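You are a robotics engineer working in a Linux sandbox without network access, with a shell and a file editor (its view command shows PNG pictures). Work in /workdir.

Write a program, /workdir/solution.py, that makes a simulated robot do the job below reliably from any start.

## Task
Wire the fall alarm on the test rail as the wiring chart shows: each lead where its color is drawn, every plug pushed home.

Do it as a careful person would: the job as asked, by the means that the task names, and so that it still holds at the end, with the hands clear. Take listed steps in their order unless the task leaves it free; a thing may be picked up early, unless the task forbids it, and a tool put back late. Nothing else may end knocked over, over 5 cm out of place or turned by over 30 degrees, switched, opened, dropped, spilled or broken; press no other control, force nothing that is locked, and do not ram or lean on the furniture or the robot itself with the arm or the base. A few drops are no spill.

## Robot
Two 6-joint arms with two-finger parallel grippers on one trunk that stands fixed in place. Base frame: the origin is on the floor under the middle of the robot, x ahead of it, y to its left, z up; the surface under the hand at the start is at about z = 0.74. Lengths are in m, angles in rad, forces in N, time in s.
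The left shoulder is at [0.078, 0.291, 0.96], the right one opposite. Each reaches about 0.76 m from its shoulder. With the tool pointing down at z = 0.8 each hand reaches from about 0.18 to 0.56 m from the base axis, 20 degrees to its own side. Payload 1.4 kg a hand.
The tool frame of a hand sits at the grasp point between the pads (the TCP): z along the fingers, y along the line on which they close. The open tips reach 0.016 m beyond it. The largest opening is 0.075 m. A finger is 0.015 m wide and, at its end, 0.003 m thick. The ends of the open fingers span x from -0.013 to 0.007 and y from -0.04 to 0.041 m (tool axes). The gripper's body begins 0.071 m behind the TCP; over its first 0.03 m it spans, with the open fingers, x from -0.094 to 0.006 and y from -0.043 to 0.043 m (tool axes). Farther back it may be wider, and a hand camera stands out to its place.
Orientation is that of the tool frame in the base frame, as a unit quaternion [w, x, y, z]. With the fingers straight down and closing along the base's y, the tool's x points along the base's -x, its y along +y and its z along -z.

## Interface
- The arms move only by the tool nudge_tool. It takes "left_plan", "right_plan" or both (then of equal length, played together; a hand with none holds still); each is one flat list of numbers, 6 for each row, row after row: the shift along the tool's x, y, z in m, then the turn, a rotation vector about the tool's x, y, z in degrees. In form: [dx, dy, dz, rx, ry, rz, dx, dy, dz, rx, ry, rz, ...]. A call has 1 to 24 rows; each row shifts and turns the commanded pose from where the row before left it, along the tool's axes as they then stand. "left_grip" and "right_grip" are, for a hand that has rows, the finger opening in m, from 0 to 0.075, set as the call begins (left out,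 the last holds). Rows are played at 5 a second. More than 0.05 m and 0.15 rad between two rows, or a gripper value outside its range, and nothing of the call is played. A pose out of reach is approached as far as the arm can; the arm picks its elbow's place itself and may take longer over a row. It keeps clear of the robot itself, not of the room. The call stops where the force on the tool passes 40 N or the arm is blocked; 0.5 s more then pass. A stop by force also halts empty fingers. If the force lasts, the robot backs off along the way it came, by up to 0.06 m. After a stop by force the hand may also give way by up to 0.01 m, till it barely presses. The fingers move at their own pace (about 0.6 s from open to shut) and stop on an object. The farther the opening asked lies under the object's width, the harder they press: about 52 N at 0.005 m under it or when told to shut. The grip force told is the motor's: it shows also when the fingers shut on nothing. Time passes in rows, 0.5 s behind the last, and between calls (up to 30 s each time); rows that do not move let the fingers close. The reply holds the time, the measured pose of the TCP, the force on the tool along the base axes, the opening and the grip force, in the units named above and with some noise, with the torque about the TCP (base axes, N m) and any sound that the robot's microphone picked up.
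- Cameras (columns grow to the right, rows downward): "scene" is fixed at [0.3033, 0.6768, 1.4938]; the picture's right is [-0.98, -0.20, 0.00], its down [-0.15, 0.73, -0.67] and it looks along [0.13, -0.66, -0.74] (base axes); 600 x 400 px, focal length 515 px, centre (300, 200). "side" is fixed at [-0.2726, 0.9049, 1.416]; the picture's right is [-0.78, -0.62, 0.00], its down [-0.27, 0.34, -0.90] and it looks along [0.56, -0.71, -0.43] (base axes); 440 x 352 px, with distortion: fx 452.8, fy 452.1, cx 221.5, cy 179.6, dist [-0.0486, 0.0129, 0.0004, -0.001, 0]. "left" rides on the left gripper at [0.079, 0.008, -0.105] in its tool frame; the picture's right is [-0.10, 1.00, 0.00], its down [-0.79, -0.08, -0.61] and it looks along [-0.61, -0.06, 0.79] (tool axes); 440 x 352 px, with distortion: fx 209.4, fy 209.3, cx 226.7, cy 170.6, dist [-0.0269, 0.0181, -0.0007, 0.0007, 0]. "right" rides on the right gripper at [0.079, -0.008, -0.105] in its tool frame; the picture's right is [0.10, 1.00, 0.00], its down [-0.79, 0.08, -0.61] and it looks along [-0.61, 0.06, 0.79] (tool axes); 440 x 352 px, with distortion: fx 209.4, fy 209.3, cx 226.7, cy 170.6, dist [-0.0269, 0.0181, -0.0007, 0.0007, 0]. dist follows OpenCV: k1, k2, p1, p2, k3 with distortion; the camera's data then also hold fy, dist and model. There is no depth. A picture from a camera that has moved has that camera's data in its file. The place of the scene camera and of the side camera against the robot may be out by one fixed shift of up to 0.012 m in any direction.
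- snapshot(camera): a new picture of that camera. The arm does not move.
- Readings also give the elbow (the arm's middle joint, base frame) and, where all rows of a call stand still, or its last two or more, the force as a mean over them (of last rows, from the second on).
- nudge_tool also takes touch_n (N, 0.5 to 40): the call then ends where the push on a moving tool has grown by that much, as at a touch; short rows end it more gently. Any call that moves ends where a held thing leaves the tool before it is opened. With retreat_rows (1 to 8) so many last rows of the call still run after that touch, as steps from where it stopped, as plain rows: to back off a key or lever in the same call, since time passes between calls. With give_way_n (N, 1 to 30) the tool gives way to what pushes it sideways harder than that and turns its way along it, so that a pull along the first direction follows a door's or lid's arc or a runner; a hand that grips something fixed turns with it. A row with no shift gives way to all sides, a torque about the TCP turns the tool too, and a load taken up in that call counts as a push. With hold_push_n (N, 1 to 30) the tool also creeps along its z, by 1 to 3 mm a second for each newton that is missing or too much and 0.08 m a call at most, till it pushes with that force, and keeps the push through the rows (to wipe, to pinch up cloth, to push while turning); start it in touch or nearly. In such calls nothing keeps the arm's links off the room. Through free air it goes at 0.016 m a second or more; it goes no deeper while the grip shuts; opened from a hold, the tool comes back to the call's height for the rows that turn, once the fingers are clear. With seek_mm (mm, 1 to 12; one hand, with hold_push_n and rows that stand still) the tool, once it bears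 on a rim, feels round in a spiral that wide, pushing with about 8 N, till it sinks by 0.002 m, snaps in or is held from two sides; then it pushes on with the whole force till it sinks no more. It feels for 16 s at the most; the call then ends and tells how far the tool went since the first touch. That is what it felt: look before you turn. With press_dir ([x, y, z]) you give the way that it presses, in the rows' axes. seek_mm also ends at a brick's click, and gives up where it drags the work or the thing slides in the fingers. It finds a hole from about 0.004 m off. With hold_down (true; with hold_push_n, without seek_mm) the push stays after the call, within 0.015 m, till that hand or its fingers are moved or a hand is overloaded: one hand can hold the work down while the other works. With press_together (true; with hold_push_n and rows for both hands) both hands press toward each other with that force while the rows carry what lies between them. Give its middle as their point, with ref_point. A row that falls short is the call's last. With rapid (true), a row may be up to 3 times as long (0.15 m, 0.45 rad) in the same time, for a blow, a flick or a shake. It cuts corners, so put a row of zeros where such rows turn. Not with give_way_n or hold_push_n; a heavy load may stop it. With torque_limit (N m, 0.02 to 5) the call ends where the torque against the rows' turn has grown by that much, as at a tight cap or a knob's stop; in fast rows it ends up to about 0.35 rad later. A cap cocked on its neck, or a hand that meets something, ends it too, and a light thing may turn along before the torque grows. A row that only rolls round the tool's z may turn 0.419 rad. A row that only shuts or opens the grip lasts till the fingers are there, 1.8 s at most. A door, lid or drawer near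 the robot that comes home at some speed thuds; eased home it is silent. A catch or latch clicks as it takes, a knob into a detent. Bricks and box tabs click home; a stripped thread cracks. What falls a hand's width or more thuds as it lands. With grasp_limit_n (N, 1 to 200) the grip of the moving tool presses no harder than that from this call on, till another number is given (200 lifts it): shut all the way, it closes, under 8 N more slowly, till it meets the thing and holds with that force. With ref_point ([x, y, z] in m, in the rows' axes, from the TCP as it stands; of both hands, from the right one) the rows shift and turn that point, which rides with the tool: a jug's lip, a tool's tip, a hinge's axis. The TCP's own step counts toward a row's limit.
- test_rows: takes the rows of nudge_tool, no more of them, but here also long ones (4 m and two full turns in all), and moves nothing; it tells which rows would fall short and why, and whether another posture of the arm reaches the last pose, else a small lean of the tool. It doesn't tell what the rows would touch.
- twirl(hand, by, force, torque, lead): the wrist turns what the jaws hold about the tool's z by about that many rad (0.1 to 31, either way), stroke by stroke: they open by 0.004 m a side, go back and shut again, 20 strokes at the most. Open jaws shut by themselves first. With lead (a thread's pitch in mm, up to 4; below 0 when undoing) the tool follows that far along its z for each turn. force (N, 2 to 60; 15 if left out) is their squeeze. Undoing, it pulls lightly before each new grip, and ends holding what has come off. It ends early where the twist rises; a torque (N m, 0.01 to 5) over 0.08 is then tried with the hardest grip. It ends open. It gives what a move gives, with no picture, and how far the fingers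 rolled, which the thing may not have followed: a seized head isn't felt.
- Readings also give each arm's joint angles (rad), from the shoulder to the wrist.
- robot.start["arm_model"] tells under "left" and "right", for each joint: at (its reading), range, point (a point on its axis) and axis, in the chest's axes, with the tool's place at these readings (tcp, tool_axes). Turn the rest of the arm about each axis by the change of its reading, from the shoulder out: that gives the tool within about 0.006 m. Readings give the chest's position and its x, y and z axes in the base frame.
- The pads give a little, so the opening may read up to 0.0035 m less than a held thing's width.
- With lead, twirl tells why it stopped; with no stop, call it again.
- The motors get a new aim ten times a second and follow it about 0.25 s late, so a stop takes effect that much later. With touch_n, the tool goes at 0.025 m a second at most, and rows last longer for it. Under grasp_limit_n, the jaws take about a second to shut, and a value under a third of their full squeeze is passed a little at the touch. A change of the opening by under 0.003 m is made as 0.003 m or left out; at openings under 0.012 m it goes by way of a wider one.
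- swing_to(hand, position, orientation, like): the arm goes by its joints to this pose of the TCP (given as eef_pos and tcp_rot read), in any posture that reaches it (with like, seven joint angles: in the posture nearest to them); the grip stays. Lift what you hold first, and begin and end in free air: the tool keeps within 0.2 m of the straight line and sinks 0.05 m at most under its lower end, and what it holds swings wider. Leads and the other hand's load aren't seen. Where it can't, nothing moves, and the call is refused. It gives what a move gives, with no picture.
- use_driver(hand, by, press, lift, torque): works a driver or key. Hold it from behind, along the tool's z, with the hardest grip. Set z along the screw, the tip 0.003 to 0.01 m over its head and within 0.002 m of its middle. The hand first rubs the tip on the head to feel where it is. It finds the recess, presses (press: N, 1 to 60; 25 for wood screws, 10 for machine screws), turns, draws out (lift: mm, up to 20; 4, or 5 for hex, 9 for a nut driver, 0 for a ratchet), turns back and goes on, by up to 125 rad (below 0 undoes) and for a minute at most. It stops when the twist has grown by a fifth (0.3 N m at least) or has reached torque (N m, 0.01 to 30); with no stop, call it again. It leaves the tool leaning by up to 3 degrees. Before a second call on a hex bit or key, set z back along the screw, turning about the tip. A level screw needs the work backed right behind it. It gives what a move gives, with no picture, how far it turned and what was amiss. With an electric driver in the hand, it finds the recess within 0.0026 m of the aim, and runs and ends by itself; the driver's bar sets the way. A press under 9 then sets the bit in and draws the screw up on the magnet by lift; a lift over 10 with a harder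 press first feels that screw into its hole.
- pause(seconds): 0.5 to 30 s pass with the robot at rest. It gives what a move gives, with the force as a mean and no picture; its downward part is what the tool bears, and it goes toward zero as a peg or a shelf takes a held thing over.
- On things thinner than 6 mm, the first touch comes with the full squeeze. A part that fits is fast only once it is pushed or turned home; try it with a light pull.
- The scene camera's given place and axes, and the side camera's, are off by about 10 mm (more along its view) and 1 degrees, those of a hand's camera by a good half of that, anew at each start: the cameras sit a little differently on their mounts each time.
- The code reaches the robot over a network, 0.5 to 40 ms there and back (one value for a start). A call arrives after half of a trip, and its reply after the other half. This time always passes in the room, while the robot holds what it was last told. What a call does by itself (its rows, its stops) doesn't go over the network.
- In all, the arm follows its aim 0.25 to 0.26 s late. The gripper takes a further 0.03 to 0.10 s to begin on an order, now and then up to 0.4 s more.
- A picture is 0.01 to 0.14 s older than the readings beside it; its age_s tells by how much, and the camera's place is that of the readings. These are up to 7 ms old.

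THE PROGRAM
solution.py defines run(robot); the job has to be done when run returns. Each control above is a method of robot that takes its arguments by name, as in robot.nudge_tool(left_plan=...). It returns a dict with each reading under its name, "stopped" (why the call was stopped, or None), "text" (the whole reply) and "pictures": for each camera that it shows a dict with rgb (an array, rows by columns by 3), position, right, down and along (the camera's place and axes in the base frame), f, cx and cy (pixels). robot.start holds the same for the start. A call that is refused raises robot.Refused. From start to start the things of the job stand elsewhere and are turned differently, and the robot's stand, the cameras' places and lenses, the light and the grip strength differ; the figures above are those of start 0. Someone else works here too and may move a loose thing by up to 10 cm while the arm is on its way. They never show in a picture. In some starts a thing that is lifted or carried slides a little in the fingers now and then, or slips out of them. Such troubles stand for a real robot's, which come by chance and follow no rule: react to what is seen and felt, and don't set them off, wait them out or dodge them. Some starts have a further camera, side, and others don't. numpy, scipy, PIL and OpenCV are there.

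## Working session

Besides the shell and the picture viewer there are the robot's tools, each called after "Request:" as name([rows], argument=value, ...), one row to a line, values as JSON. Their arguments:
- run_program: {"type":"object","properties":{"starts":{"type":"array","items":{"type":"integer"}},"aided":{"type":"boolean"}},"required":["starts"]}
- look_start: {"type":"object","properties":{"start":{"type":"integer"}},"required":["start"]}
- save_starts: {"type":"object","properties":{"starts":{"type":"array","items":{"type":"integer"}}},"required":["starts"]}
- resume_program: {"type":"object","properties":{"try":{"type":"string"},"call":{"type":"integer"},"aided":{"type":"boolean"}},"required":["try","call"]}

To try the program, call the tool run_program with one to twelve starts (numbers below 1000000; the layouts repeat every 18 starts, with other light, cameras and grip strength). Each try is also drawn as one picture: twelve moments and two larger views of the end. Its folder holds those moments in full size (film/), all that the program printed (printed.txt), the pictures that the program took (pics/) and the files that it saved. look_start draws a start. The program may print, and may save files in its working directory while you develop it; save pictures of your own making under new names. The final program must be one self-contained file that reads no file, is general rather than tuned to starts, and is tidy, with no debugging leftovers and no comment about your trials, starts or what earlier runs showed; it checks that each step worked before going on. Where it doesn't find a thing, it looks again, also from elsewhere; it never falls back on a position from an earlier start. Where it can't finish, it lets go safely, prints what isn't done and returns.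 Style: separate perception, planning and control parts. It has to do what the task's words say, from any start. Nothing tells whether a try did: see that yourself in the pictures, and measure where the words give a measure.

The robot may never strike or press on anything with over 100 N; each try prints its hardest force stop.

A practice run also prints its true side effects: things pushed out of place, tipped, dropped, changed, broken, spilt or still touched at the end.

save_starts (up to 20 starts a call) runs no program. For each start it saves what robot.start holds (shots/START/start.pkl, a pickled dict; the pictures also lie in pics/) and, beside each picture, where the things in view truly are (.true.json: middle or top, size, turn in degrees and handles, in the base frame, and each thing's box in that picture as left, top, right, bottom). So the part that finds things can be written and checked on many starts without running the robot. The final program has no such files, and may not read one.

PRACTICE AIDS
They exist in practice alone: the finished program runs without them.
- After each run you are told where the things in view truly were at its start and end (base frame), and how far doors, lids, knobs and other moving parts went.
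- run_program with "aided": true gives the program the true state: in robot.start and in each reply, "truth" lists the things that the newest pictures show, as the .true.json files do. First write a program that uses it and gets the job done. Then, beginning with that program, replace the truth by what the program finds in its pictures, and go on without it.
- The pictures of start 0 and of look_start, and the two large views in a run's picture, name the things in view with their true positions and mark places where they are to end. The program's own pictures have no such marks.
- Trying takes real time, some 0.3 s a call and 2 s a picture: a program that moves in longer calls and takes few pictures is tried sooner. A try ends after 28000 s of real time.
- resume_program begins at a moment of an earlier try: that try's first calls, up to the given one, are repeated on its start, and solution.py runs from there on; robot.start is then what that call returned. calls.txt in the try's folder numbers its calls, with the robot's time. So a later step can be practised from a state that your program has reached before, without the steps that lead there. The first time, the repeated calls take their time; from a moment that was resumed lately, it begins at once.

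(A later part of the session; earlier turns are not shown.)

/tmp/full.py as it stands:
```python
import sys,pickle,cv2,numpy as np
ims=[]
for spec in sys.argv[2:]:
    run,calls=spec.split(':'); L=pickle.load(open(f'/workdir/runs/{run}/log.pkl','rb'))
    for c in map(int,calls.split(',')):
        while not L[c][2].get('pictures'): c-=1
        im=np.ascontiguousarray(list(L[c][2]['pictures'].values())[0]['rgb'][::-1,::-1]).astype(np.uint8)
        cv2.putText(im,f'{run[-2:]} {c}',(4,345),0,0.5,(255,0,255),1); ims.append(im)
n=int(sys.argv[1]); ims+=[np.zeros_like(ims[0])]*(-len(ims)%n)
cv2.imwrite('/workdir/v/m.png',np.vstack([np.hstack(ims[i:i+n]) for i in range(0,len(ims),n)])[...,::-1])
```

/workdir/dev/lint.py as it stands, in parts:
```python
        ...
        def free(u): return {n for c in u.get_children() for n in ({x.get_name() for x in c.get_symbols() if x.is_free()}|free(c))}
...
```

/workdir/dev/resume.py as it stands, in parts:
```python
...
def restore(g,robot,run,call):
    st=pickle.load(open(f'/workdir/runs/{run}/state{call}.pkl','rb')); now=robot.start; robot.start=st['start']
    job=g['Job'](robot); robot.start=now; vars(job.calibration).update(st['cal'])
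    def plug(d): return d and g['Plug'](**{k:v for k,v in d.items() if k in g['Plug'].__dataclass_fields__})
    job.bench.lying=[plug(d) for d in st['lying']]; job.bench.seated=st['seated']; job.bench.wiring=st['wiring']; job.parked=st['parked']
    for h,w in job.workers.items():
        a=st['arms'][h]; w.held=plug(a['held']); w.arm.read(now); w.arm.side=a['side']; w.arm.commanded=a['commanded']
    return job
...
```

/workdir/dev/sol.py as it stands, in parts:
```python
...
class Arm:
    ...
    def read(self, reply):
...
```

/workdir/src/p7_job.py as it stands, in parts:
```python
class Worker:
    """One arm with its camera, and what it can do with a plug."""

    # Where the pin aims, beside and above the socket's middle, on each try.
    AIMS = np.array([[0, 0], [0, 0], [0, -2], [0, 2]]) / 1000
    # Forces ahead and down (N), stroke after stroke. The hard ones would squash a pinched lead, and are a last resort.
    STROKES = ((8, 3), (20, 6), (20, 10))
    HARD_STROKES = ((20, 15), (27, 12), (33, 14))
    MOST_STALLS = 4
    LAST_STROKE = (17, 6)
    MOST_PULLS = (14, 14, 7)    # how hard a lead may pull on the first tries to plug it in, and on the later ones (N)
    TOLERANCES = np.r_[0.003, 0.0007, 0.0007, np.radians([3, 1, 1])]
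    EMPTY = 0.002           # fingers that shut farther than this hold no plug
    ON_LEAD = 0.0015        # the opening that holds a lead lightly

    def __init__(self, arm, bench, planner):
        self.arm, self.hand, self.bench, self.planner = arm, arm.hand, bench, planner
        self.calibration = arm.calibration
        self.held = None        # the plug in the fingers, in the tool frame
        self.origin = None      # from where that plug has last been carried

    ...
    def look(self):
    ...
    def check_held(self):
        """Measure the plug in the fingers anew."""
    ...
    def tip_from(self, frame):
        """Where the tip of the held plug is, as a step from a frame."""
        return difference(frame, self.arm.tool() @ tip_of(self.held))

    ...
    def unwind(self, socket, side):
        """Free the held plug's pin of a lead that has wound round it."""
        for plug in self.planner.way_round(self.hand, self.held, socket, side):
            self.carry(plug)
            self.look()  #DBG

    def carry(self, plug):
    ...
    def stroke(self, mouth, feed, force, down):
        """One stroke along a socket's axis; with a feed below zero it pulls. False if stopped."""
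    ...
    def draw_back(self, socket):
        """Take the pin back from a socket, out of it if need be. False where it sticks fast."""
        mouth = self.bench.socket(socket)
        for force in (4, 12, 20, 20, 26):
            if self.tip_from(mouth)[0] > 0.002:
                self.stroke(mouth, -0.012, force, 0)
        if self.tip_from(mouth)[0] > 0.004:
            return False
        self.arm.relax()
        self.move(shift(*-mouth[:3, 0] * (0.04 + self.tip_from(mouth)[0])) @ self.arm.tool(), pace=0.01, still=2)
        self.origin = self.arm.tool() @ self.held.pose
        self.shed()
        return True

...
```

View /workdir/v/m.png

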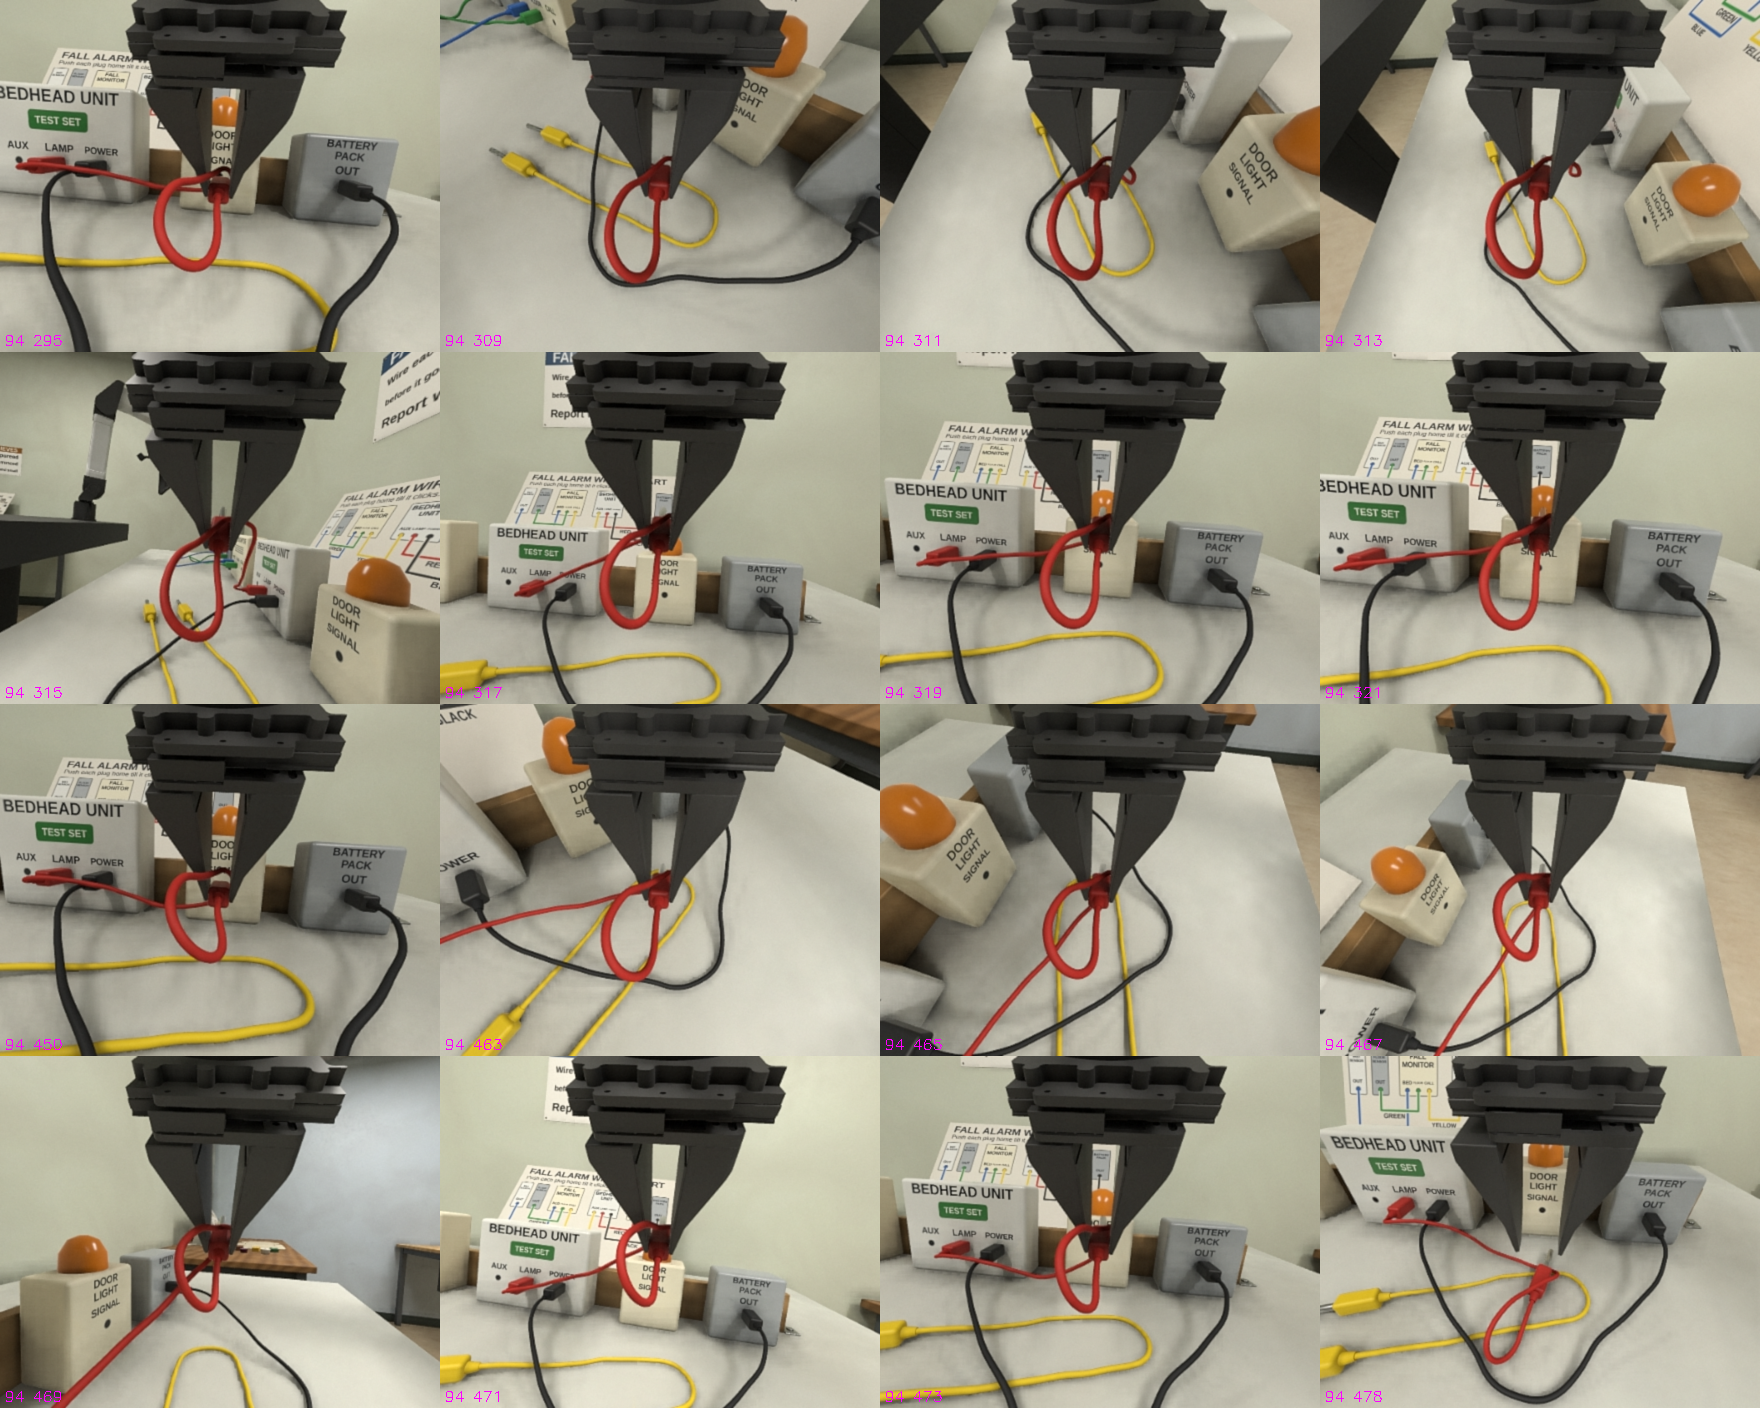

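```bash
cd /workdir; python3 /tmp/full.py 4 028_start94:276,278,280,282,284,288,290,292; grep -n "def is_crossed" -A22 src/p3_chart.py; grep -n "def is_covered" -A22 src/p3_chart.py; grep -n "def lies_across" -A25 src/p*.py
```

```text
155:    def is_crossed(self, plug):
156-        """Whether a lead runs across the front part of a plug, so that lifting the plug might hook it."""
157-        front = BODY_LENGTH / 2 + PIN_LENGTH[plug.colour]
158-        return (self.clutter(place(plug.pose, patch(0, front, 0.008)), but=plug.colour) > 0.04
159-                or self.clutter(place(plug.pose, patch(0.024, front + 0.004, 0.008))) > 0.12)
160-
161-    def is_covered(self, view, plug):
162-        """Whether a view shows a wired lead across a plug, where the fingers would take it along."""
163-        return any(lies_across(view, colour, plug) for colour in set(self.seated.values()) - {plug.colour})
164-
165-    def lies_under(self, colour):
166-        """Whether a lead that is not yet wired crosses over this one, and would be dragged along with it."""
167-        own = self.leads[colour] > 0.5
168-        others = sum(without_specks(self.leads[other] > 0.6) for other in self.leads if self.loose(other))
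169-        cells = np.argwhere((others > 0) & ~own)
170-        angles = np.radians(np.arange(0, 180, 10))
171-        steps = np.c_[np.cos(angles), np.sin(angles)][:, None] * np.array([-7, -6, -4, 4, 6, 7])[:, None]
172-        rows, columns = np.clip(np.round(cells[:, None, None] + steps).astype(int), 0, np.array(own.shape) - 1).T
173-        return own[rows, columns].all(0).any(0).sum() > 1
174-
175-    def stretches(self, colour):
176-        """Poses on the straight, bare stretches of a lead, with x along it."""
177-        cells, found = TABLE_GRID[self.leads[colour] > 0.5], []
161:    def is_covered(self, view, plug):
162-        """Whether a view shows a wired lead across a plug, where the fingers would take it along."""
163-        return any(lies_across(view, colour, plug) for colour in set(self.seated.values()) - {plug.colour})
164-
165-    def lies_under(self, colour):
166-        """Whether a lead that is not yet wired crosses over this one, and would be dragged along with it."""
167-        own = self.leads[colour] > 0.5
168-        others = sum(without_specks(self.leads[other] > 0.6) for other in self.leads if self.loose(other))
169-        cells = np.argwhere((others > 0) & ~own)
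170-        angles = np.radians(np.arange(0, 180, 10))
171-        steps = np.c_[np.cos(angles), np.sin(angles)][:, None] * np.array([-7, -6, -4, 4, 6, 7])[:, None]
172-        rows, columns = np.clip(np.round(cells[:, None, None] + steps).astype(int), 0, np.array(own.shape) - 1).T
173-        return own[rows, columns].all(0).any(0).sum() > 1
174-
175-    def stretches(self, colour):
176-        """Poses on the straight, bare stretches of a lead, with x along it."""
177-        cells, found = TABLE_GRID[self.leads[colour] > 0.5], []
178-        for cell in cells[::5]:
179-            near = cells[np.linalg.norm(cells - cell, axis=1) < 0.015]
180-            if len(near) > 12:
181-                spreads, axes = np.linalg.eigh(np.cov(near[:, :2].T))
182-                if spreads[0] < 0.0025 ** 2 and spreads[1] > 0.0065 ** 2:
183-                    found.append(shift(*near.mean(0)) @ spin(z=np.degrees(np.arctan2(axes[1, 1], axes[0, 1]))))
src/p3_chart.py:235:def lies_across(view, colour, plug):
src/p3_chart.py-236-    """Whether a lead of this colour shows on a plug's body or tail, and beside it."""
src/p3_chart.py-237-    def cover(offset):
src/p3_chart.py-238-        strip = patch(-BODY_LENGTH / 2 - TAIL_LENGTH, BODY_LENGTH / 2 - 0.003, 0) + [0, offset, 0.004]
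src/p3_chart.py-239-        return view.sample(view.cover(colour) * ~view.hidden, place(plug.pose, strip)[None])[0].max()
src/p3_chart.py-240-
src/p3_chart.py-241-    return cover(0) > 0.6 and max(cover(-0.014), cover(0.014)) > 0.6
src/p3_chart.py-242-
src/p3_chart.py-243-
src/p3_chart.py-244-def is_gone(view, plug):
src/p3_chart.py-245-    """Whether the view shows the place of a plug, but not the plug."""
src/p3_chart.py-246-    if viewing_range(view, plug.pose) > FARTHEST_VIEW or not view.inside(view.project(plug.pose[:3, 3]), 10):
src/p3_chart.py-247-        return False
src/p3_chart.py-248-    outline, hidden = view.shadow(plug_parts()[:1], plug.pose), view.hidden
src/p3_chart.py-249-    return hidden[outline].mean() < 0.3 and view.cover(plug.colour)[outline & ~hidden].mean() < 0.3
src/p3_chart.py-250-
src/p3_chart.py-251-
src/p3_chart.py-252-# ---- a plug in the fingers -----------------------------------------------------------
src/p3_chart.py-253-
src/p3_chart.py-254-def between_pads(plug):
src/p3_chart.py-255-    """A plug's pose in the tool frame once the pads have squared it up."""
src/p3_chart.py-256-    along, across = plug[:3, 0] * [1, 0, 1], [0, np.sign(plug[1, 1]), 0]
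src/p3_chart.py-257-    along /= np.linalg.norm(along)
src/p3_chart.py-258-    return pose(np.c_[along, across, np.cross(along, across)], plug[:3, 3] * [1, 0, 1])
src/p3_chart.py-259-
src/p3_chart.py-260-
```

View /workdir/v/m.png

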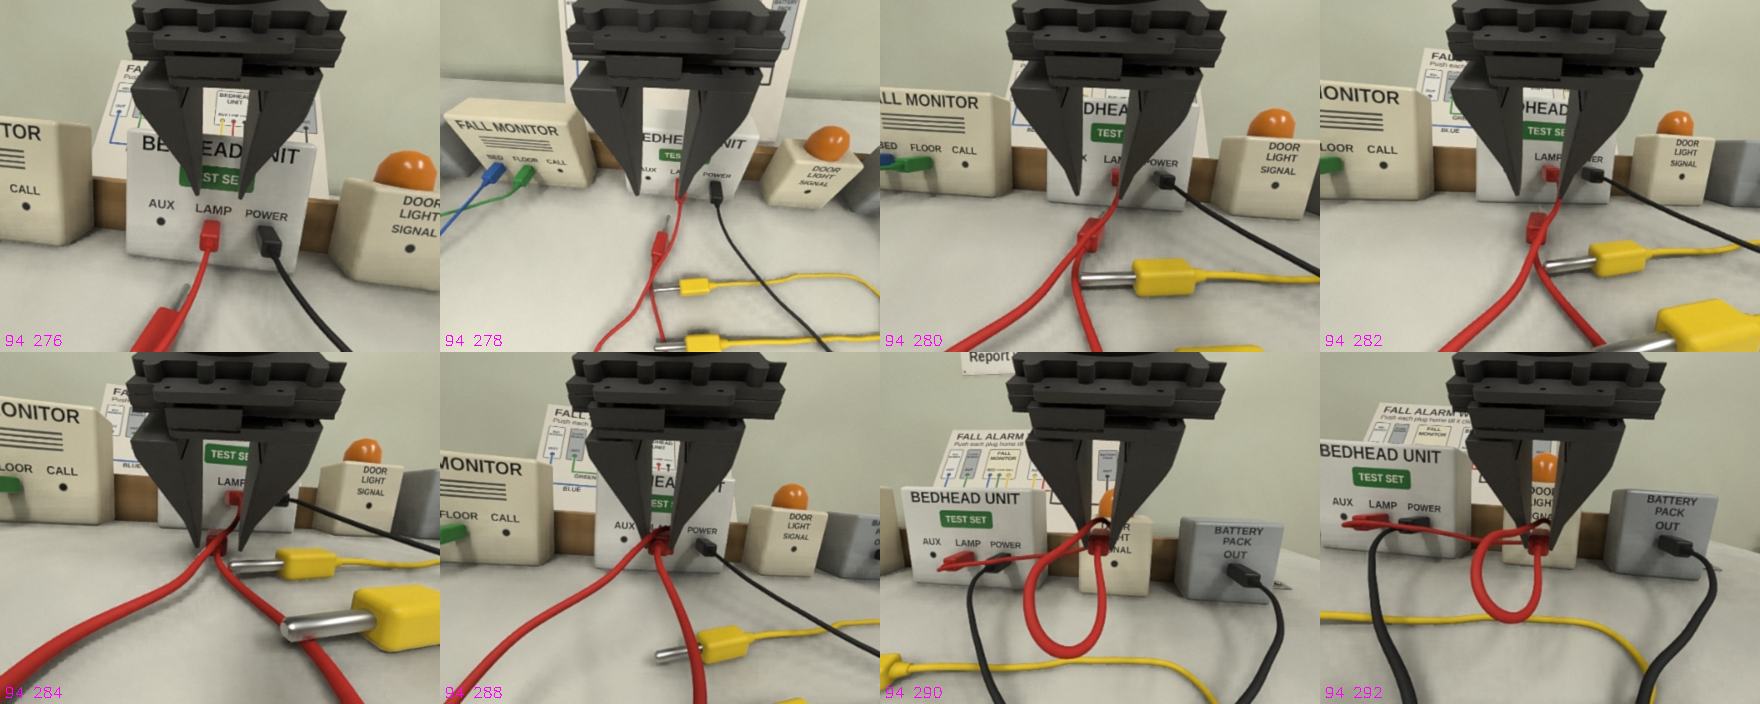

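```bash
cd /workdir; cat /tmp/snaps.py; ls /tmp/*.pkl /tmp/*.py | head -80; sed -n 60,160p src/p3_chart.py
```

```text
import re,glob,os,sys
from collections import Counter
H=Counter(); G=Counter(); F=Counter()
for d in sorted(sum((glob.glob(f'/workdir/runs/{p}_start*') for p in sys.argv[1:]),[])):
    if not os.path.exists(d+'/log.txt'): continue
    L=open(d+'/log.txt').read().split('\n'); pushes=[]; pend=None; snapat=None
    for l in L:
        if re.search(r'at -18|PRESS',l): pushes=[]; snapat=None
        if 'heard snap' in l and snapat is None: snapat=len(pushes)+1
        m=re.search(r'push (\d+) (\d+) \[\s*(\S+)',l)
        if m: pushes.append(float(m[3]))
        m=re.search(r'left (\d) (snapped|NOT)',l)
        if m: pend=(int(m[1]),m[2],snapat,list(pushes),l.split()[0])
        m=re.search(r'  socket (\d) (\S+)',l)
        if m:
            g=None if m[2]=='None' else round(float(m[2])*1e3,1) if m[2]!='inf' else 99
            if pend:
                blk=pend[0] in (7,9); H[blk,pend[2]]+=1
                if pend[2] and pend[2]<=3: G[blk,g]+=1
                if not pend[2] or pend[2]>3 or g is None or g>0.6: print(os.path.basename(d),pend,g)
                pend=None
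            else:
                F[int(m[1]) in (7,9),g]+=1
                if g is None or g>0.6: print('   inspect',os.path.basename(d),l.split()[0],m[1],g)
print('stroke of snap',sorted(H.items(),key=str)); print('gap',sorted(G.items(),key=lambda e:(e[0][0],e[0][1] or 0))); print('inspect',sorted(F.items(),key=lambda e:(e[0][0],e[0][1] or 0)))
/tmp/D.pkl
/tmp/D2.pkl
/tmp/a.py
/tmp/aims.py
/tmp/b.py
/tmp/ba3.pkl
/tmp/benches.pkl
/tmp/c1.py
/tmp/c2.py
/tmp/c3.py
/tmp/cal.pkl
/tmp/cap.py
/tmp/carve.py
/tmp/ch.py
/tmp/ch2.py
/tmp/ch3.py
/tmp/charts.pkl
/tmp/chartviews.py
/tmp/contacts.pkl
/tmp/depth.py
/tmp/e1.py
/tmp/e2.py
/tmp/e3.py
/tmp/e4.py
/tmp/exp_unw.py
/tmp/f.py
/tmp/finger.pkl
/tmp/first.py
/tmp/first2.py
/tmp/fitc.py
/tmp/full.py
/tmp/g.py
/tmp/g1.py
/tmp/g2.py
/tmp/g3.py
/tmp/heldcmp.py
/tmp/hv.py
/tmp/l94.py
/tmp/lag.pkl
/tmp/mk.py
/tmp/order.py
/tmp/p1.py
/tmp/picks.py
/tmp/picks_all.pkl
/tmp/pickstat.py
/tmp/pk3.py
/tmp/pk4.py
/tmp/plugs.pkl
/tmp/pull.py
/tmp/r.py
/tmp/rails.pkl
/tmp/regr.py
/tmp/res0.pkl
/tmp/res1.pkl
/tmp/rev.py
/tmp/s1.py
/tmp/s2.py
/tmp/s3.pkl
/tmp/snaps.py
/tmp/surveys.py
/tmp/t.py
/tmp/t1.py
/tmp/t2.py
/tmp/t3.py
/tmp/t4.py
/tmp/t5.py
/tmp/t6.py
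/tmp/tg.py
/tmp/tilts.py
/tmp/tugs_63.pkl
/tmp/tugs_69.pkl
/tmp/tugs_70.pkl
/tmp/under.py
/tmp/v8.pkl
/tmp/zoom.py
        self.stalls = Counter()     # socket: how often a plug has gone in part of the way, but not home
        self.leads = {colour: np.zeros(TABLE_GRID.shape[:2], np.float32) for colour in PIN_LENGTH}

    def socket(self, index):
        """Pose of a socket's mouth."""
        return self.calibration.rail() @ shift(0, SOCKET_Y[index], 0)

    def home(self, index):
        """Pose of a plug that is pushed home."""
        return self.socket(index) @ shift(-BODY_LENGTH / 2, 0, 0)

    def partner(self, index):
        """The socket at the other end of the same lead."""
        return next(other for other, own in enumerate(self.wiring) if own == self.wiring[index] and other != index)

    def side_of_partner(self, index):
        """1 where that other socket lies to the left, -1 where it lies to the right."""
        return np.sign(SOCKET_Y[self.partner(index)] - SOCKET_Y[index])

    def empty(self):
        """The sockets that have no plug yet."""
        return [index for index in range(len(SOCKET_Y)) if index not in self.seated]

    def blockers(self):
        return [(plug_parts(), self.home(index)) for index in self.seated]

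    def homes(self, colour):
        """Poses of the seated plugs of this colour."""
        return [self.home(index) for index, own in self.seated.items() if own == colour]

    def loose(self, colour):
        """How many plugs of this colour are not in a socket."""
        return 2 - len(self.homes(colour))

    def hidden(self, view):
        mask = view.gripper_mask(2)
        for parts, frame in self.blockers():
            if place(inverse(view.pose), frame[:3, 3])[2] > 0.03:
                mask |= view.shadow(parts, frame, 3)
        return mask

    def note(self, view):
        """Take in the plugs and leads that a view shows on the table, and forget those that are gone."""
        view.hidden = self.hidden(view)
        covered, seen = view.sample(view.hidden.astype(np.uint8), TABLE_GRID)
        sight = view.pose[:3, 3] - TABLE_GRID
        seen &= (covered == 0) & (sight[..., 2] > 0.6 * np.linalg.norm(sight, axis=-1))
        seen &= place(inverse(self.calibration.rail()), TABLE_GRID)[..., 0] < 0
        for colour, lead in self.leads.items():
            lead[seen] = view.sample(view.cover(colour), TABLE_GRID)[0][seen]
        for colour in filter(self.loose, PIN_LENGTH):
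            known = [plug for plug in self.lying if plug.colour == colour and not is_gone(view, plug)]
            found = [plug for plug in find_lying_plugs(view, colour, self.calibration.rail())
                     if plug.range < FARTHEST_VIEW and not any(is_better_known(other, plug) for other in known)
                     and all(distance(plug.pose, home) < LEAD_LENGTH for home in self.homes(colour))]
            kept = []
            for plug in sorted(found, key=doubt) + known:
                if all(distance(plug.pose, other.pose) > 0.015 for other in kept):
                    kept.append(plug)
            self.lying = [plug for plug in self.lying if plug.colour != colour] + kept[:self.loose(colour) + 1]

    def note_socket(self, view, socket, colour, tolerance):
        """Take in whether a view shows a plug in this socket, and whether it stands out by more than the tolerance."""
        gap = measure_seated(view, colour, self.home(socket), 0.3 if socket in self.seated else 0.7)
        log("   socket", socket, gap)  #DBG
        if gap is None:
            return
        heard = socket in self.snapped and gap < LOOSE_GAP
        self.vacate(socket)
        if gap < np.inf:
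            self.seat(socket, colour, heard, None if heard and gap < tolerance else gap)

    def seat(self, socket, colour, snapped, gap):
        """Note a plug in a socket, with the gap behind it where it is not home."""
        self.seated[socket] = colour
        if snapped:
            self.snapped.add(socket)
        if gap is not None:
            self.proud[socket] = gap

    def vacate(self, socket):
        self.seated.pop(socket, None)
        self.proud.pop(socket, None)
        self.snapped.discard(socket)

    def cover(self, colour, points):
        """The share of these points on the table that a lead covers."""
        cells = np.round((points[:, :2] - TABLE_GRID[0, 0, :2]) / TABLE_CELL).astype(int)
        rows, columns = np.clip(cells, 0, np.array(TABLE_GRID.shape[:2]) - 1).T
        return self.leads[colour][rows, columns].mean()

    def clutter(self, points, but=None):
        """The share of these points on the table that any leads cover, leaving out one colour."""
        return sum(self.cover(colour, points) for colour in self.leads if colour != but)

    def is_crossed(self, plug):
        """Whether a lead runs across the front part of a plug, so that lifting the plug might hook it."""
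        front = BODY_LENGTH / 2 + PIN_LENGTH[plug.colour]
        return (self.clutter(place(plug.pose, patch(0, front, 0.008)), but=plug.colour) > 0.04
                or self.clutter(place(plug.pose, patch(0.024, front + 0.004, 0.008))) > 0.12)
```

```bash
cd /workdir; cp -r src /tmp/src_v9; python3 - <<'E'
import re
p='src/p7_job.py'; s=open(p).read()
s=s.replace('''            self.look()  #DBG
''','')
s=s.replace('''    LAST_STROKE = (17, 6)
''','''    LAST_STROKE = (17, 6)
    # Forces back and down. The hand draws upward too, or it would spring onto the table as the pin comes free.
    BACK_STROKES = ((4, 0), (9, -4), (12, -9), (14, -14), (15, -18), (16, -20))
''')
s=s.replace('''        for force in (4, 12, 20, 20, 26):
            if self.tip_from(mouth)[0] > 0.002:
                self.stroke(mouth, -0.012, force, 0)
''','''        for forces in self.BACK_STROKES:
            if self.tip_from(mouth)[0] > 0.002:
                self.stroke(mouth, -0.012, *forces)
''')
open(p,'w').write(s)
E
cat > /tmp/exp_pull.py <<'E'
def run(robot):
    call = 301 if robot.start["clock"] < 700 else 455
    job = restore(globals(), robot, "028_start94", call)
    w = job.workers["right"]
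    out = w.draw_back(8)
    print("out", out)
    w.check_held()
    print(open("log.txt").read())
E
dev/mkexp.sh /tmp/exp_pull.py
```

```text
(no output)
```

Request:
resume_program(try="028_start94", call=301)

```text
start 94: the program ran to its end; ended at 591 s after 7 calls; force stops 0; side effects: cs red lead b is still touched; cs red lead is still touched; picture: runs/029_start94/film.png
truly, at the start (base frame, m): blue lead middle [0.426, 0.179, 0.744]; blue plug middle [0.468, 0.05, 0.747], turned 168.0 degrees; blue plug middle [0.419, 0.06, 0.747], turned 168.0 degrees; green lead middle [0.425, 0.336, 0.743]; green plug middle [0.494, 0.222, 0.747], turned -160.0 degrees; green plug middle [0.447, 0.205, 0.747], turned -160.0 degrees; yellow lead middle [0.404, -0.227, 0.743]; yellow plug middle [0.357, -0.101, 0.747], turned 9.0 degrees; yellow plug middle [0.406, -0.095, 0.747], turned 10.0 degrees; red lead middle [0.481, 0.05, 0.743]; red plug middle [0.509, -0.083, 0.747], turned 174.0 degrees; red plug middle [0.459, -0.077, 0.747], turned 174.0 degrees; black lead middle [0.401, -0.285, 0.745]; black plug middle [0.455, -0.171, 0.747], turned -40.0 degrees; black plug middle [0.497, -0.209, 0.747], turned -36.0 degrees
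truly, at the end (base frame, m): blue lead middle [0.411, 0.28, 0.762]; blue plug middle [0.53, 0.39, 0.78], turned -90.0 degrees; blue plug middle [0.53, 0.181, 0.78], turned -90.0 degrees; green lead middle [0.444, 0.274, 0.766]; green plug middle [0.53, 0.295, 0.78], turned -90.0 degrees; green plug middle [0.53, 0.135, 0.78], turned -90.0 degrees; yellow lead middle [0.404, -0.228, 0.743]; yellow plug middle [0.356, -0.102, 0.747], turned 10.0 degrees; yellow plug middle [0.405, -0.096, 0.747], turned 13.0 degrees; red lead middle [0.403, -0.205, 0.814]; red plug middle [0.53, -0.085, 0.78], turned -89.0 degrees; red plug middle [0.392, -0.248, 0.804], turned -89.0 degrees; black lead middle [0.418, -0.255, 0.76]; black plug middle [0.519, -0.131, 0.779], turned -89.0 degrees; black plug middle [0.519, -0.38, 0.78], turned -91.0 degrees; wiring chart middle [0.785, -0.059, 0.873], turned -89.0 degrees
out True
1    push 4 0 [23.8 -0.4  2.2 -0.1 -1.6 -0.1] room 22.8
2    push 9 -4 [22.6  0.5  2.7  0.2 -1.6 -0.3] room 23.9
3    push 12 -9 [-1.6  3.  -8.  -0.2  2.9  0.3] room 34.0
5    way out 0.07 40
7    look right 0 [ 0.5 -0.2  0.5  0.3  0.2 -0.2]
7    held [ 0.2  0.  -0.  -0.2 -0.3 -0. ] misfit 0.17 width 0.0140
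```

Request:
resume_program(try="028_start94", call=455)

```text
start 94: the program ran to its end; ended at 874 s after 8 calls; force stops 1, the hardest at 49 N; side effects: cs red lead b is still touched; cs red lead is still touched; picture: runs/030_start94/film.png
truly, at the start (base frame, m): blue lead middle [0.426, 0.179, 0.744]; blue plug middle [0.468, 0.05, 0.747], turned 168.0 degrees; blue plug middle [0.419, 0.06, 0.747], turned 168.0 degrees; green lead middle [0.425, 0.336, 0.743]; green plug middle [0.494, 0.222, 0.747], turned -160.0 degrees; green plug middle [0.447, 0.205, 0.747], turned -160.0 degrees; yellow lead middle [0.404, -0.227, 0.743]; yellow plug middle [0.357, -0.101, 0.747], turned 9.0 degrees; yellow plug middle [0.406, -0.095, 0.747], turned 10.0 degrees; red lead middle [0.481, 0.05, 0.743]; red plug middle [0.509, -0.083, 0.747], turned 174.0 degrees; red plug middle [0.459, -0.077, 0.747], turned 174.0 degrees; black lead middle [0.401, -0.285, 0.745]; black plug middle [0.455, -0.171, 0.747], turned -40.0 degrees; black plug middle [0.497, -0.209, 0.747], turned -36.0 degrees
truly, at the end (base frame, m): blue lead middle [0.411, 0.28, 0.762]; blue plug middle [0.53, 0.39, 0.78], turned -90.0 degrees; blue plug middle [0.53, 0.181, 0.78], turned -90.0 degrees; green lead middle [0.444, 0.274, 0.766]; green plug middle [0.53, 0.295, 0.78], turned -90.0 degrees; green plug middle [0.53, 0.135, 0.78], turned -90.0 degrees; yellow lead middle [0.413, -0.224, 0.743]; yellow plug middle [0.356, -0.104, 0.747], turned 17.0 degrees; yellow plug middle [0.404, -0.091, 0.747], turned 12.0 degrees; red lead middle [0.401, -0.207, 0.825]; red plug middle [0.53, -0.085, 0.78], turned -90.0 degrees; red plug middle [0.384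, -0.252, 0.813], turned -90.0 degrees; black lead middle [0.418, -0.255, 0.759]; black plug middle [0.519, -0.131, 0.779], turned -89.0 degrees; black plug middle [0.519, -0.38, 0.78], turned -91.0 degrees; wiring chart middle [0.785, -0.059, 0.873], turned -89.0 degrees
out True
1    push 4 0 [29.4 -0.7  1.3  0.1 -1.4 -0.2] room 19.4
2    push 9 -4 [28.5 -0.2  1.6  0.3 -1.4 -0.2] room 20.4
3    push 12 -9 [ 3.5  0.3 -8.8 -0.   3.6  0.2] room 30.7
4    push 14 -14 [-9.1  2.   0.1  0.3  1.1  0.3] room 49.1
6    way out 0.07 40
8    look right 0 [ 0.6 -0.7  0.2  0.3  0.1  0.1]
8    held [ 0.1  0.1  0.6 -0.  -6.3 -0.2] misfit 0.12 width 0.0140
```

```bash
cd /workdir; for r in 98 124; do echo == $r; grep -h "JOIN\|STALL\|  miss\|FAILURE\|REGRIP\|  left \|TUG\|PRESS\|way round\|STRAY\|SEEK\|STOP\|lay down\|  over" runs/028_start$r/log.txt | cut -c1-130; done
```

```text
== 98
24 JOIN black 9 [ -34.1 -242.5  -32. ] 66 t=43
26   over 9 [ -36.1 -242.7  -32. ] 65 misfit 0.03 ('right', 40, -6, 0, 0.0)
49   left 9 snapped
52 PRESS 9 0.009500000000000001
66    miss
81   left 9 snapped
84 PRESS 9 0.008
99    miss
115   left 9 snapped
118 PRESS 9 0.0065
134    STALL
134    way round 1.0 80 0.08
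160   left 9 snapped
163 JOIN black 7 [ -77.7 -221.   -31.9] 64 t=311
165   over 7 [ -86.5 -255.   -32. ] 42 misfit 0.03 ('right', 40, 0, 0, 0.0)
187   left 7 snapped
190 JOIN red 8 [ -76.7 -108.8  -32. ] -90 t=359
192   over 8 [ -76.5 -108.5  -32. ] -90 misfit 0.03 ('right', 0, 0, 0, 0.0)
203   REGRIP
203   lay down at [ -90.  -181.7  -31.9] -60
229   left 8 snapped
232 JOIN red 6 [ -26.4 -108.7  -31.9] -90 t=437
234   over 6 [-43.5 -82.  -31.9] -20 misfit 0.03 ('right', 40, 0, 0, 0.0)
245   REGRIP
245   lay down at [ -50.  -107.2  -31.9] 0
274   left 6 snapped
277 JOIN yellow 5 [-139.9  -55.5  -31.9] 96 t=511
279   over 5 [-138.9  -84.   -31.9] 114 misfit 0.02 ('right', 40, 0, 0, 0.0)
305   left 5 snapped
308 JOIN yellow 4 [-190.1  -60.8  -31.9] 95 t=570
310   over 4 [-193.2  -56.4  -31.9] 75 misfit 0.03 ('right', 40, 0, 0, 0.0)
335   left 4 snapped
338 JOIN blue 0 [-141.4  108.4  -31.9] -117 t=622
341 JOIN green 3 [-35.3 155.1 -31.9] -94 t=632
343   over 3 [-35.1 155.  -31.9] -94 misfit 0.03 ('left', 20, 12, 0, 0.0)
353   REGRIP
353   lay down at [-90.    6.9 -31.9] -90
364   REGRIP
364   lay down at [-70.  -18.1 -31.9] -90
375   REGRIP
375   lay down at [-70.  -43.1 -31.9] -75
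387   lay down at [-70.  -43.1 -31.9] -75
394 FAILURE the plug does not stay right in the fingers
394 JOIN blue 0 [-141.7  107.2  -31.9] -117 t=713
396   over 0 [-140.7  108.8  -31.9] -118 misfit 0.04 ('left', 40, 0, 0, 0.0)
408 FAILURE the fingers are held up
408 JOIN green 3 [-114.5  133.4  -31.9] 109 t=736
413   over 3 [-112.9  125.3  -31.9] -94 misfit 0.07 ('left', 40, 0, 0, 0.0)
442   left 3 snapped
445 JOIN green 1 [-134.4  -17.7  -31.9] -107 t=813
447   over 1 [-134.7  -14.   -31.9] -107 misfit 0.03 ('left', 40, 0, 0, 0.0)
473   left 1 snapped
476 JOIN blue 2 [-185.1  130.2  -31.8] -118 t=876
478   over 2 [-185.8  130.6  -31.8] -120 misfit 0.04 ('left', 40, -6, 0, 0.0)
504   left 2 snapped
507 JOIN blue 0 [-145.8  106.1  -31.8] -132 t=932
509   over 0 [-145.6  105.9  -31.8] -132 misfit 0.03 ('left', 20, 0, 0, 0.0)
509 TUG blue (('left', 0, 0.0, 0, 0.0), array([418.4, 169.3]), array([404.5, 248.1]))
522 FAILURE the plug had to be drawn out by its lead
522 JOIN blue 0 [-176.1  169.1  -31.8] -159 t=959
524   over 0 [-175.3  169.2  -31.8] -159 misfit 0.04 ('left', 20, 0, 180, 0.0)
534   lay down at [-140.   194.   -31.8] -150
541 FAILURE the plug has to be taken in another grip
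541 JOIN blue 0 [-140.   186.5  -31.8] -163 t=994
543   over 0 [-138.1  186.9  -31.8] -163 misfit 0.04 ('left', 20, 0, 180, 0.0)
553   lay down at [-140.   234.9  -31.8] -165
560 FAILURE the plug has to be taken in another grip
560 JOIN blue 0 [-147.5  224.9  -31.8] 179 t=1031
562   over 0 [-145.8  224.1  -31.8] 178 misfit 0.02 ('left', 20, 0, 180, 0.0)
571   lay down at [-115.   248.1  -31.8] -180
578 FAILURE the plug has to be taken in another grip
578 JOIN blue 0 [-139.6  236.9  -31.8] -178 t=1066
580   over 0 [-140.1  236.1  -31.8] -178 misfit 0.04 ('left', 20, 0, 180, 0.0)
589   lay down at [-140.   286.4  -31.8] -180
596 FAILURE the plug has to be taken in another grip
596 JOIN blue 0 [-140.8  283.9  -31.8] 160 t=1100
598   over 0 [-140.3  283.7  -31.8] 160 misfit 0.03 ('left', 20, 0, 180, 0.0)
607   lay down at [-115.   310.5  -31.8] 150
614 FAILURE the plug has to be taken in another grip
614 JOIN blue 0 [-115.   309.3  -31.8] 133 t=1133
616   over 0 [-115.4  310.1  -31.8] 135 misfit 0.04 ('left', 20, 0, 180, 0.0)
625   lay down at [-115.   335.2  -31.8] 75
632 FAILURE the plug has to be taken in another grip
632 JOIN blue 0 [-119.2  327.7  -31.8] 101 t=1164
635   over 0 [-115.7  329.4  -31.8] 110 misfit 0.04 ('left', 20, 0, 0, 0.0)
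645   REGRIP
645   lay down at [-115.   354.7  -31.8] 90
671   left 0 snapped
683 PRESS 7 0.0005
696   left 7 snapped
== 124
24 JOIN green 1 [-22.8 180.4 -31.9] -100 t=43
27   over 1 [-24.2 178.9 -32. ] -100 misfit 0.04 ('left', 0, 17, 0, 0.0)
39   REGRIP
39   lay down at [-140.   253.7  -32. ] -90
67    miss
69   REGRIP
69   lay down at [-50.  271.6 -32. ] 0
97   left 1 snapped
100 STRAY green
102 JOIN green 3 [-81.4 231.8 -32. ] -37 t=193
104   over 3 [-81.1 232.  -32. ] -37 misfit 0.04 ('left', 40, 0, 0, 0.0)
126    miss
142   left 3 snapped
145 JOIN blue 0 [-164.   122.7  -32. ] -112 t=268
147   over 0 [-164.3  122.1  -31.9] -112 misfit 0.04 ('left', 40, 0, 0, 0.0)
175    miss
191    miss
205    miss
221    miss
221   lay down at [-90.  368.  -31.9] 0
228 FAILURE the plug does not find its socket
228 JOIN blue 2 [-87.7 376.3 -31.9] 149 t=414
230   over 0 [-87.4 373.7 -31.9] -17 misfit 0.08 ('left', 40, 0, 0, 0.0)
242   REGRIP
242   lay down at [-90.  374.3 -31.9] -15
268    miss
284    miss
297    miss
313   left 0 snapped
316 JOIN blue 2 [-209.7  140.2  -31.9] -112 t=565
318   over 2 [-193.8  145.8  -31.9] -108 misfit 0.03 ('left', 40, 0, 0, 0.0)
345   left 2 snapped
348 JOIN red 6 [-55.9 -16.4 -31.9] -108 t=626
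350   over 6 [-55.9 -16.6 -31.9] -109 misfit 0.03 ('left', 0, 12, 0, 0.0)
359    STOP left stopped in row 1 (left hand): the force on the tool passed its limit a [-1.9  0.7  5.1]
361   lay down at [-115.    82.8  -31.9] 0
368 FAILURE the plug has to be taken by the other hand
368 JOIN black 9 [-151.4 -205.3  -31.9] 93 t=661
371   over 9 [-151.9 -205.3  -31.9] 93 misfit 0.03 ('right', 40, 0, 0, 0.0)
397    miss
399   REGRIP
399   lay down at [ -50.  -403.1  -31.9] 0
423   left 9 snapped
426 JOIN black 7 [-196.9 -206.4  -31.8] 93 t=761
428   over 7 [-202.1 -211.4  -31.8] 75 misfit 0.02 ('right', 40, 0, 0, 0.0)
454   left 7 snapped
457 JOIN yellow 5 [-110.6 -250.4  -31.8] 78 t=818
459   over 5 [-110.4 -248.7  -31.8] 78 misfit 0.03 ('right', 40, 0, 0, 0.0)
483   left 5 snapped
486 JOIN yellow 4 [-158.8 -238.   -31.8] 81 t=872
488   over 4 [-172.2 -222.7  -31.8] 92 misfit 0.02 ('right', 40, 0, 0, 0.0)
513   left 4 snapped
516 JOIN red 6 [-111.7   84.1  -31.8] 0 t=933
518   over 6 [-99.5  64.9 -31.8] -59 misfit 0.12 ('right', 20, 0, 0, 0.0)
530   REGRIP
530   lay down at [-90.   94.6 -31.8] -30
555    miss
571    miss
586    miss
606    STALL
606    way round -1.0 60 0.11
616   lay down at [ -90.  -109.3  -31.8] 0
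623 FAILURE the plug does not find its socket
623 JOIN red 8 [ -84.4 -108.1  -31.8] -3 t=1123
625   over 8 [ -85.6 -108.6  -31.8] -1 misfit 0.06 ('right', 40, 0, 0, 0.0)
649    miss
665   left 8 snapped
668 JOIN red 6 [-86.3 -76.2 -31.8] -33 t=1204
670 FAILURE the plug is no longer where it was
670 JOIN red 6 [ -96.9 -125.1  -31.8] 58 t=1207
672   over 6 [ -96.9 -125.   -31.8] 58 misfit 0.03 ('right', 40, 0, 0, 0.0)
697   left 6 snapped
710 PRESS 7 0.0005
721   left 7 snapped
```

```bash
cd /workdir; awk '$1>=36 && $1<=163' runs/028_start98/log.txt | grep -v "look\|^[0-9]* $" | cut -c1-110; python3 /tmp/full.py 4 028_start98:43,52,54,58,68,84,118,163
```

```text
36    held [ 0.1  0.2  1.1 -0.1  0.3  0. ] misfit 0.11 width 0.0141
36    tail cover 1.00 of 101
38    held [-2.4 -0.1  1.6  0.1 -1.8  0.2] misfit 0.16 width 0.0141
39    at -18 [-20.5  -2.5   3.3  -0.3   0.   -0.6] [-2.1  0.   0.6]
40    held [ 1.   0.  -1.3  0.1  1.5 -0.2] misfit 0.11 width 0.0141
41    at -0.014 [-13.    0.2   1.3  -0.4   0.3  -0.4] [-1.6  0.2  0.6]
42    at -0.011 [-11.9   0.4  -0.4  -0.3   0.1  -0.5] [-2.1 -0.1  0.8]
43    held [ 0.6  0.1 -0.2  0.   0.1  0. ] misfit 0.12 width 0.0141
44    at -0.008 [-9.5  0.2  0.3 -0.3 -0.1 -0.5] [-2.1 -0.2  0.9]
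45    at 0.0033333333333333335 [-2.9  0.2 -5.3 -0.1  0.2 -0.3] [-3.5 -0.7  0.4]
46    push 8 3 [ 0.9  0.2 -4.7 -0.1  0.5  0. ] room 20.8
47    heard snap
47    push 20 6 [ 5.1 -0.4 -5.1 -0.1  0.2  0.1] room 17.0
48    push 17 6 [ 5.3  0.  -5.1 -0.1  0.4  0.1] room 16.7
49   left 9 snapped
52    seated? gap 9.5 fill 0.80 range 0.42
52    socket 9 0.009500000000000001
52 PRESS 9 0.009500000000000001
54    lying [ 0.9 -2.2 -0.8  1.5  1.1  0.4] misfit 0.05
56    lying [ 0.9 -2.  -2.4  0.9  0.4  0.2] misfit 0.34
58    lying [ 0.8 -0.4 -2.4  1.   0.1  0.9] misfit 0.31
58    hand off [ 0.3 -0.4  4.9]
60    closed 0.0141 [-1.2  0.  15.5]
61    push 8 3 [ 3.3  0.1 -4.4  0.5  0.7 -0. ] room 17.1
62    push 20 6 [ 3.3  0.4 -4.   0.   0.7 -0.2] room 17.0
63    push 4 0 [-0.4 -1.6 -3.8 -0.5 -0.8 -0.3] room 22.0
65    heard pop
65    way out 0.07 40
66    miss
68    held [ 0.6 -0.  -0.9  0.2 -0.   0.1] misfit 0.12 width 0.0141
69    at -18 [-15.8  -2.1   3.9  -0.1  -0.6  -0.1] [-0.4  0.1  1.1]
70    held [ 0.2 -0.1  0.2  0.  -1.3 -0.2] misfit 0.25 width 0.0141
71    at -0.014 [-16.3  -0.    0.7  -0.1  -1.5  -0.1] [-0.4  0.   0.8]
72    at -0.011 [-17.1  -2.9  -1.1  -1.8  -0.9  -0.9] [-0.5  0.1  0.7]
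73    held [ 0.6  0.1 -0.4 -0.1  0.3  0.1] misfit 0.12 width 0.0141
74    at -0.008 [-14.4   0.3  -0.6  -2.   -1.   -0.5] [-0.1 -0.8  0.8]
75    at -0.006 [-12.9   0.2   0.5  -2.   -1.4  -0.4] [-0.1 -0.5  0.7]
76    at -0.005 [-6.9 -0.2 -0.7 -1.8  0.1 -0.3] [-2.1  0.   0.6]
77    at 0.0033333333333333335 [-3.5  0.5 -3.6 -1.5  1.4 -0.1] [-5.3  0.2  1.6]
78    push 8 3 [ 0.4 -0.2 -3.2 -0.6  1.6  0.1] room 19.7
79    heard snap
79    push 20 6 [ 4.6  0.7 -3.5  0.   0.6  0.1] room 16.5
80    push 17 6 [ 4.7  0.9 -3.7 -0.   0.6  0.1] room 16.4
81   left 9 snapped
84    seated? gap 8.0 fill 0.82 range 0.41
84    socket 9 0.008
84 PRESS 9 0.008
86    lying [ 1.4 -2.3 -0.6  0.9  2.   0.1] misfit 0.05
88    lying [ 0.4 -3.1 -1.9  0.9  0.  -1.1] misfit 0.44
88    correct [ 5.8  2.1  6.3  0.6 -1.3  0.9]
91    lying [ 0.4  2.8 -2.1 -0.4  0.1  1.5] misfit 0.37
91    hand off [-0.1 -3.3  2.4]
93    closed 0.0141 [-2.2  0.  16.8]
94    push 8 3 [ 2.5 -2.4 -4.4  0.4  0.6 -0.4] room 19.0
95    push 20 6 [ 2.7 -1.5 -4.5  0.4  0.7 -0.2] room 18.9
96    push 4 0 [-1.6 -2.1 -3.8 -0.1 -1.  -0. ] room 24.8
98    heard pop
98    way out 0.07 40
99    miss
101    held [ 0.4 -0.1 -1.1 -0.  -0.   0.1] misfit 0.12 width 0.0141
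102    at -18 [-17.4   0.7   3.    0.   -0.3   0.2] [-1.9  0.5  0.8]
103    held [ 0.5  0.1 -0.2 -0.  -0.1  0.1] misfit 0.10 width 0.0141
104    at -0.014 [-14.    0.1   0.3   0.   -0.4   0.2] [-1.8  0.5  0.8]
105    at -0.011 [-13.8   0.1   0.2   0.   -0.4   0.2] [-2.1  0.5  0.7]
106    held [ 0.3 -0.   0.   0.1 -0.3 -0.1] misfit 0.12 width 0.0141
107    at -0.008 [-7.8 -0.9  1.9  0.  -1.2 -0. ] [-2.2  0.5  0.8]
108    at -0.006 [-8.1 -0.7  0.9  0.1 -1.1 -0. ] [-1.6  0.8  1.1]
109    at -0.005 [-8.  -2.9  0.3 -1.6 -0.8 -0.7] [-1.7 -0.3  0.5]
110    at -0.004 [-7.4  0.8  0.2 -1.9 -0.7 -0.5] [-1.7  0.1  0.8]
111    at 0.0033333333333333335 [-2.8  0.4 -3.8 -1.8 -0.1 -0.4] [-6.2  0.1  3.3]
112    push 8 3 [ 0.1 -0.5 -3.7 -0.   1.8 -0.1] room 21.4
113    heard snap
113    push 20 6 [ 4.  -0.1 -3.5  0.1  0.7  0.1] room 18.5
114    push 17 6 [ 4.1  0.2 -3.5  0.1  0.9  0.1] room 18.3
115   left 9 snapped
118    seated? gap 6.5 fill 0.82 range 0.40
118    socket 9 0.0065
118 PRESS 9 0.0065
120    lying [ 1.1 -0.7  1.   0.9  1.1 -0.3] misfit 0.04
122    lying [2.  0.4 1.4 1.9 1.4 0.1] misfit 0.23
122    correct [ 6.6  4.8  6.5 -0.8  1.2 -0.4]
125    lying [ 0.5 -0.4 -0.2  0.4  0.2  0.6] misfit 0.29
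125    hand off [0.  0.1 1.1]
126    closed 0.0141 [-1.5  0.  17.1]
127    push 8 3 [ 8.3  0.2  0.5 -0.4  1.  -0. ] room 14.0
128    push 20 6 [ 8.  -0.8  0.4 -0.4  0.9 -0. ] room 14.3
129    push 20 10 [ 8.3  0.3 -0.1 -0.4  0.6  0. ] room 14.2
130    push 4 0 [ 7.4 -0.7  1.  -0.8 -1.1  0.1] room 15.9
131    heard pop
131    push 12 0 [-1.6 -2.2  1.7 -0.5  0.9 -0.2] room 23.8
133    way out 0.07 40
134    STALL
134    way round 1.0 80 0.08
146    held [-0.5 -0.   0.7  0.2 -1.8 -0. ] misfit 0.18 width 0.0141
147    at -18 [-17.6  -1.    1.9  -0.1  -0.4  -0.1] [-2.2  0.1  0.7]
148    held [ 0.3  0.1 -0.  -0.1 -1.1 -0. ] misfit 0.12 width 0.0141
149    at -0.014 [-14.1   0.4  -1.2  -0.3  -1.4   0.1] [-2.1  0.4  0.8]
150    at -0.011 [-11.8   0.4   0.8  -0.5  -1.7   0.1] [-1.9  0.1  0.5]
151    held [ 0.3 -0.  -0.  -0.1 -0.9 -0.1] misfit 0.14 width 0.0141
152    at -0.008 [-9.   0.   1.1 -0.   0.4  0.1] [-2.4  0.2  0.5]
153    at -0.006 [-8.9  0.   1.  -0.   0.4  0.1] [-2.4  0.3  0.6]
154    at -0.005 [-7.1  0.4 -1.8 -0.1  0.6  0.1] [-2.5  0.2  0.3]
155    at -0.004 [-3.8  0.2 -0.1 -0.   0.3  0.2] [-1.9 -0.   0.5]
156    at 0.0033333333333333335 [-0.3 -0.   0.9 -0.   0.7  0.2] [-4.5  0.4  3.1]
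157    push 8 3 [ 3.9 -0.4  1.7  0.2  0.4 -0.2] room 15.5
158    heard snap
158    push 20 6 [ 7.7 -0.4  1.8  0.3 -0.3 -0.2] room 12.4
159    push 17 6 [ 7.9  0.2  1.1  0.4  0.3 -0.2] room 11.7
160   left 9 snapped
163    seated? gap -1.0 fill 0.91 range 0.36
163    socket 9 -0.001
163    under ['blue', 'green']
163 JOIN black 7 [ -77.7 -221.   -31.9] 64 t=311
```

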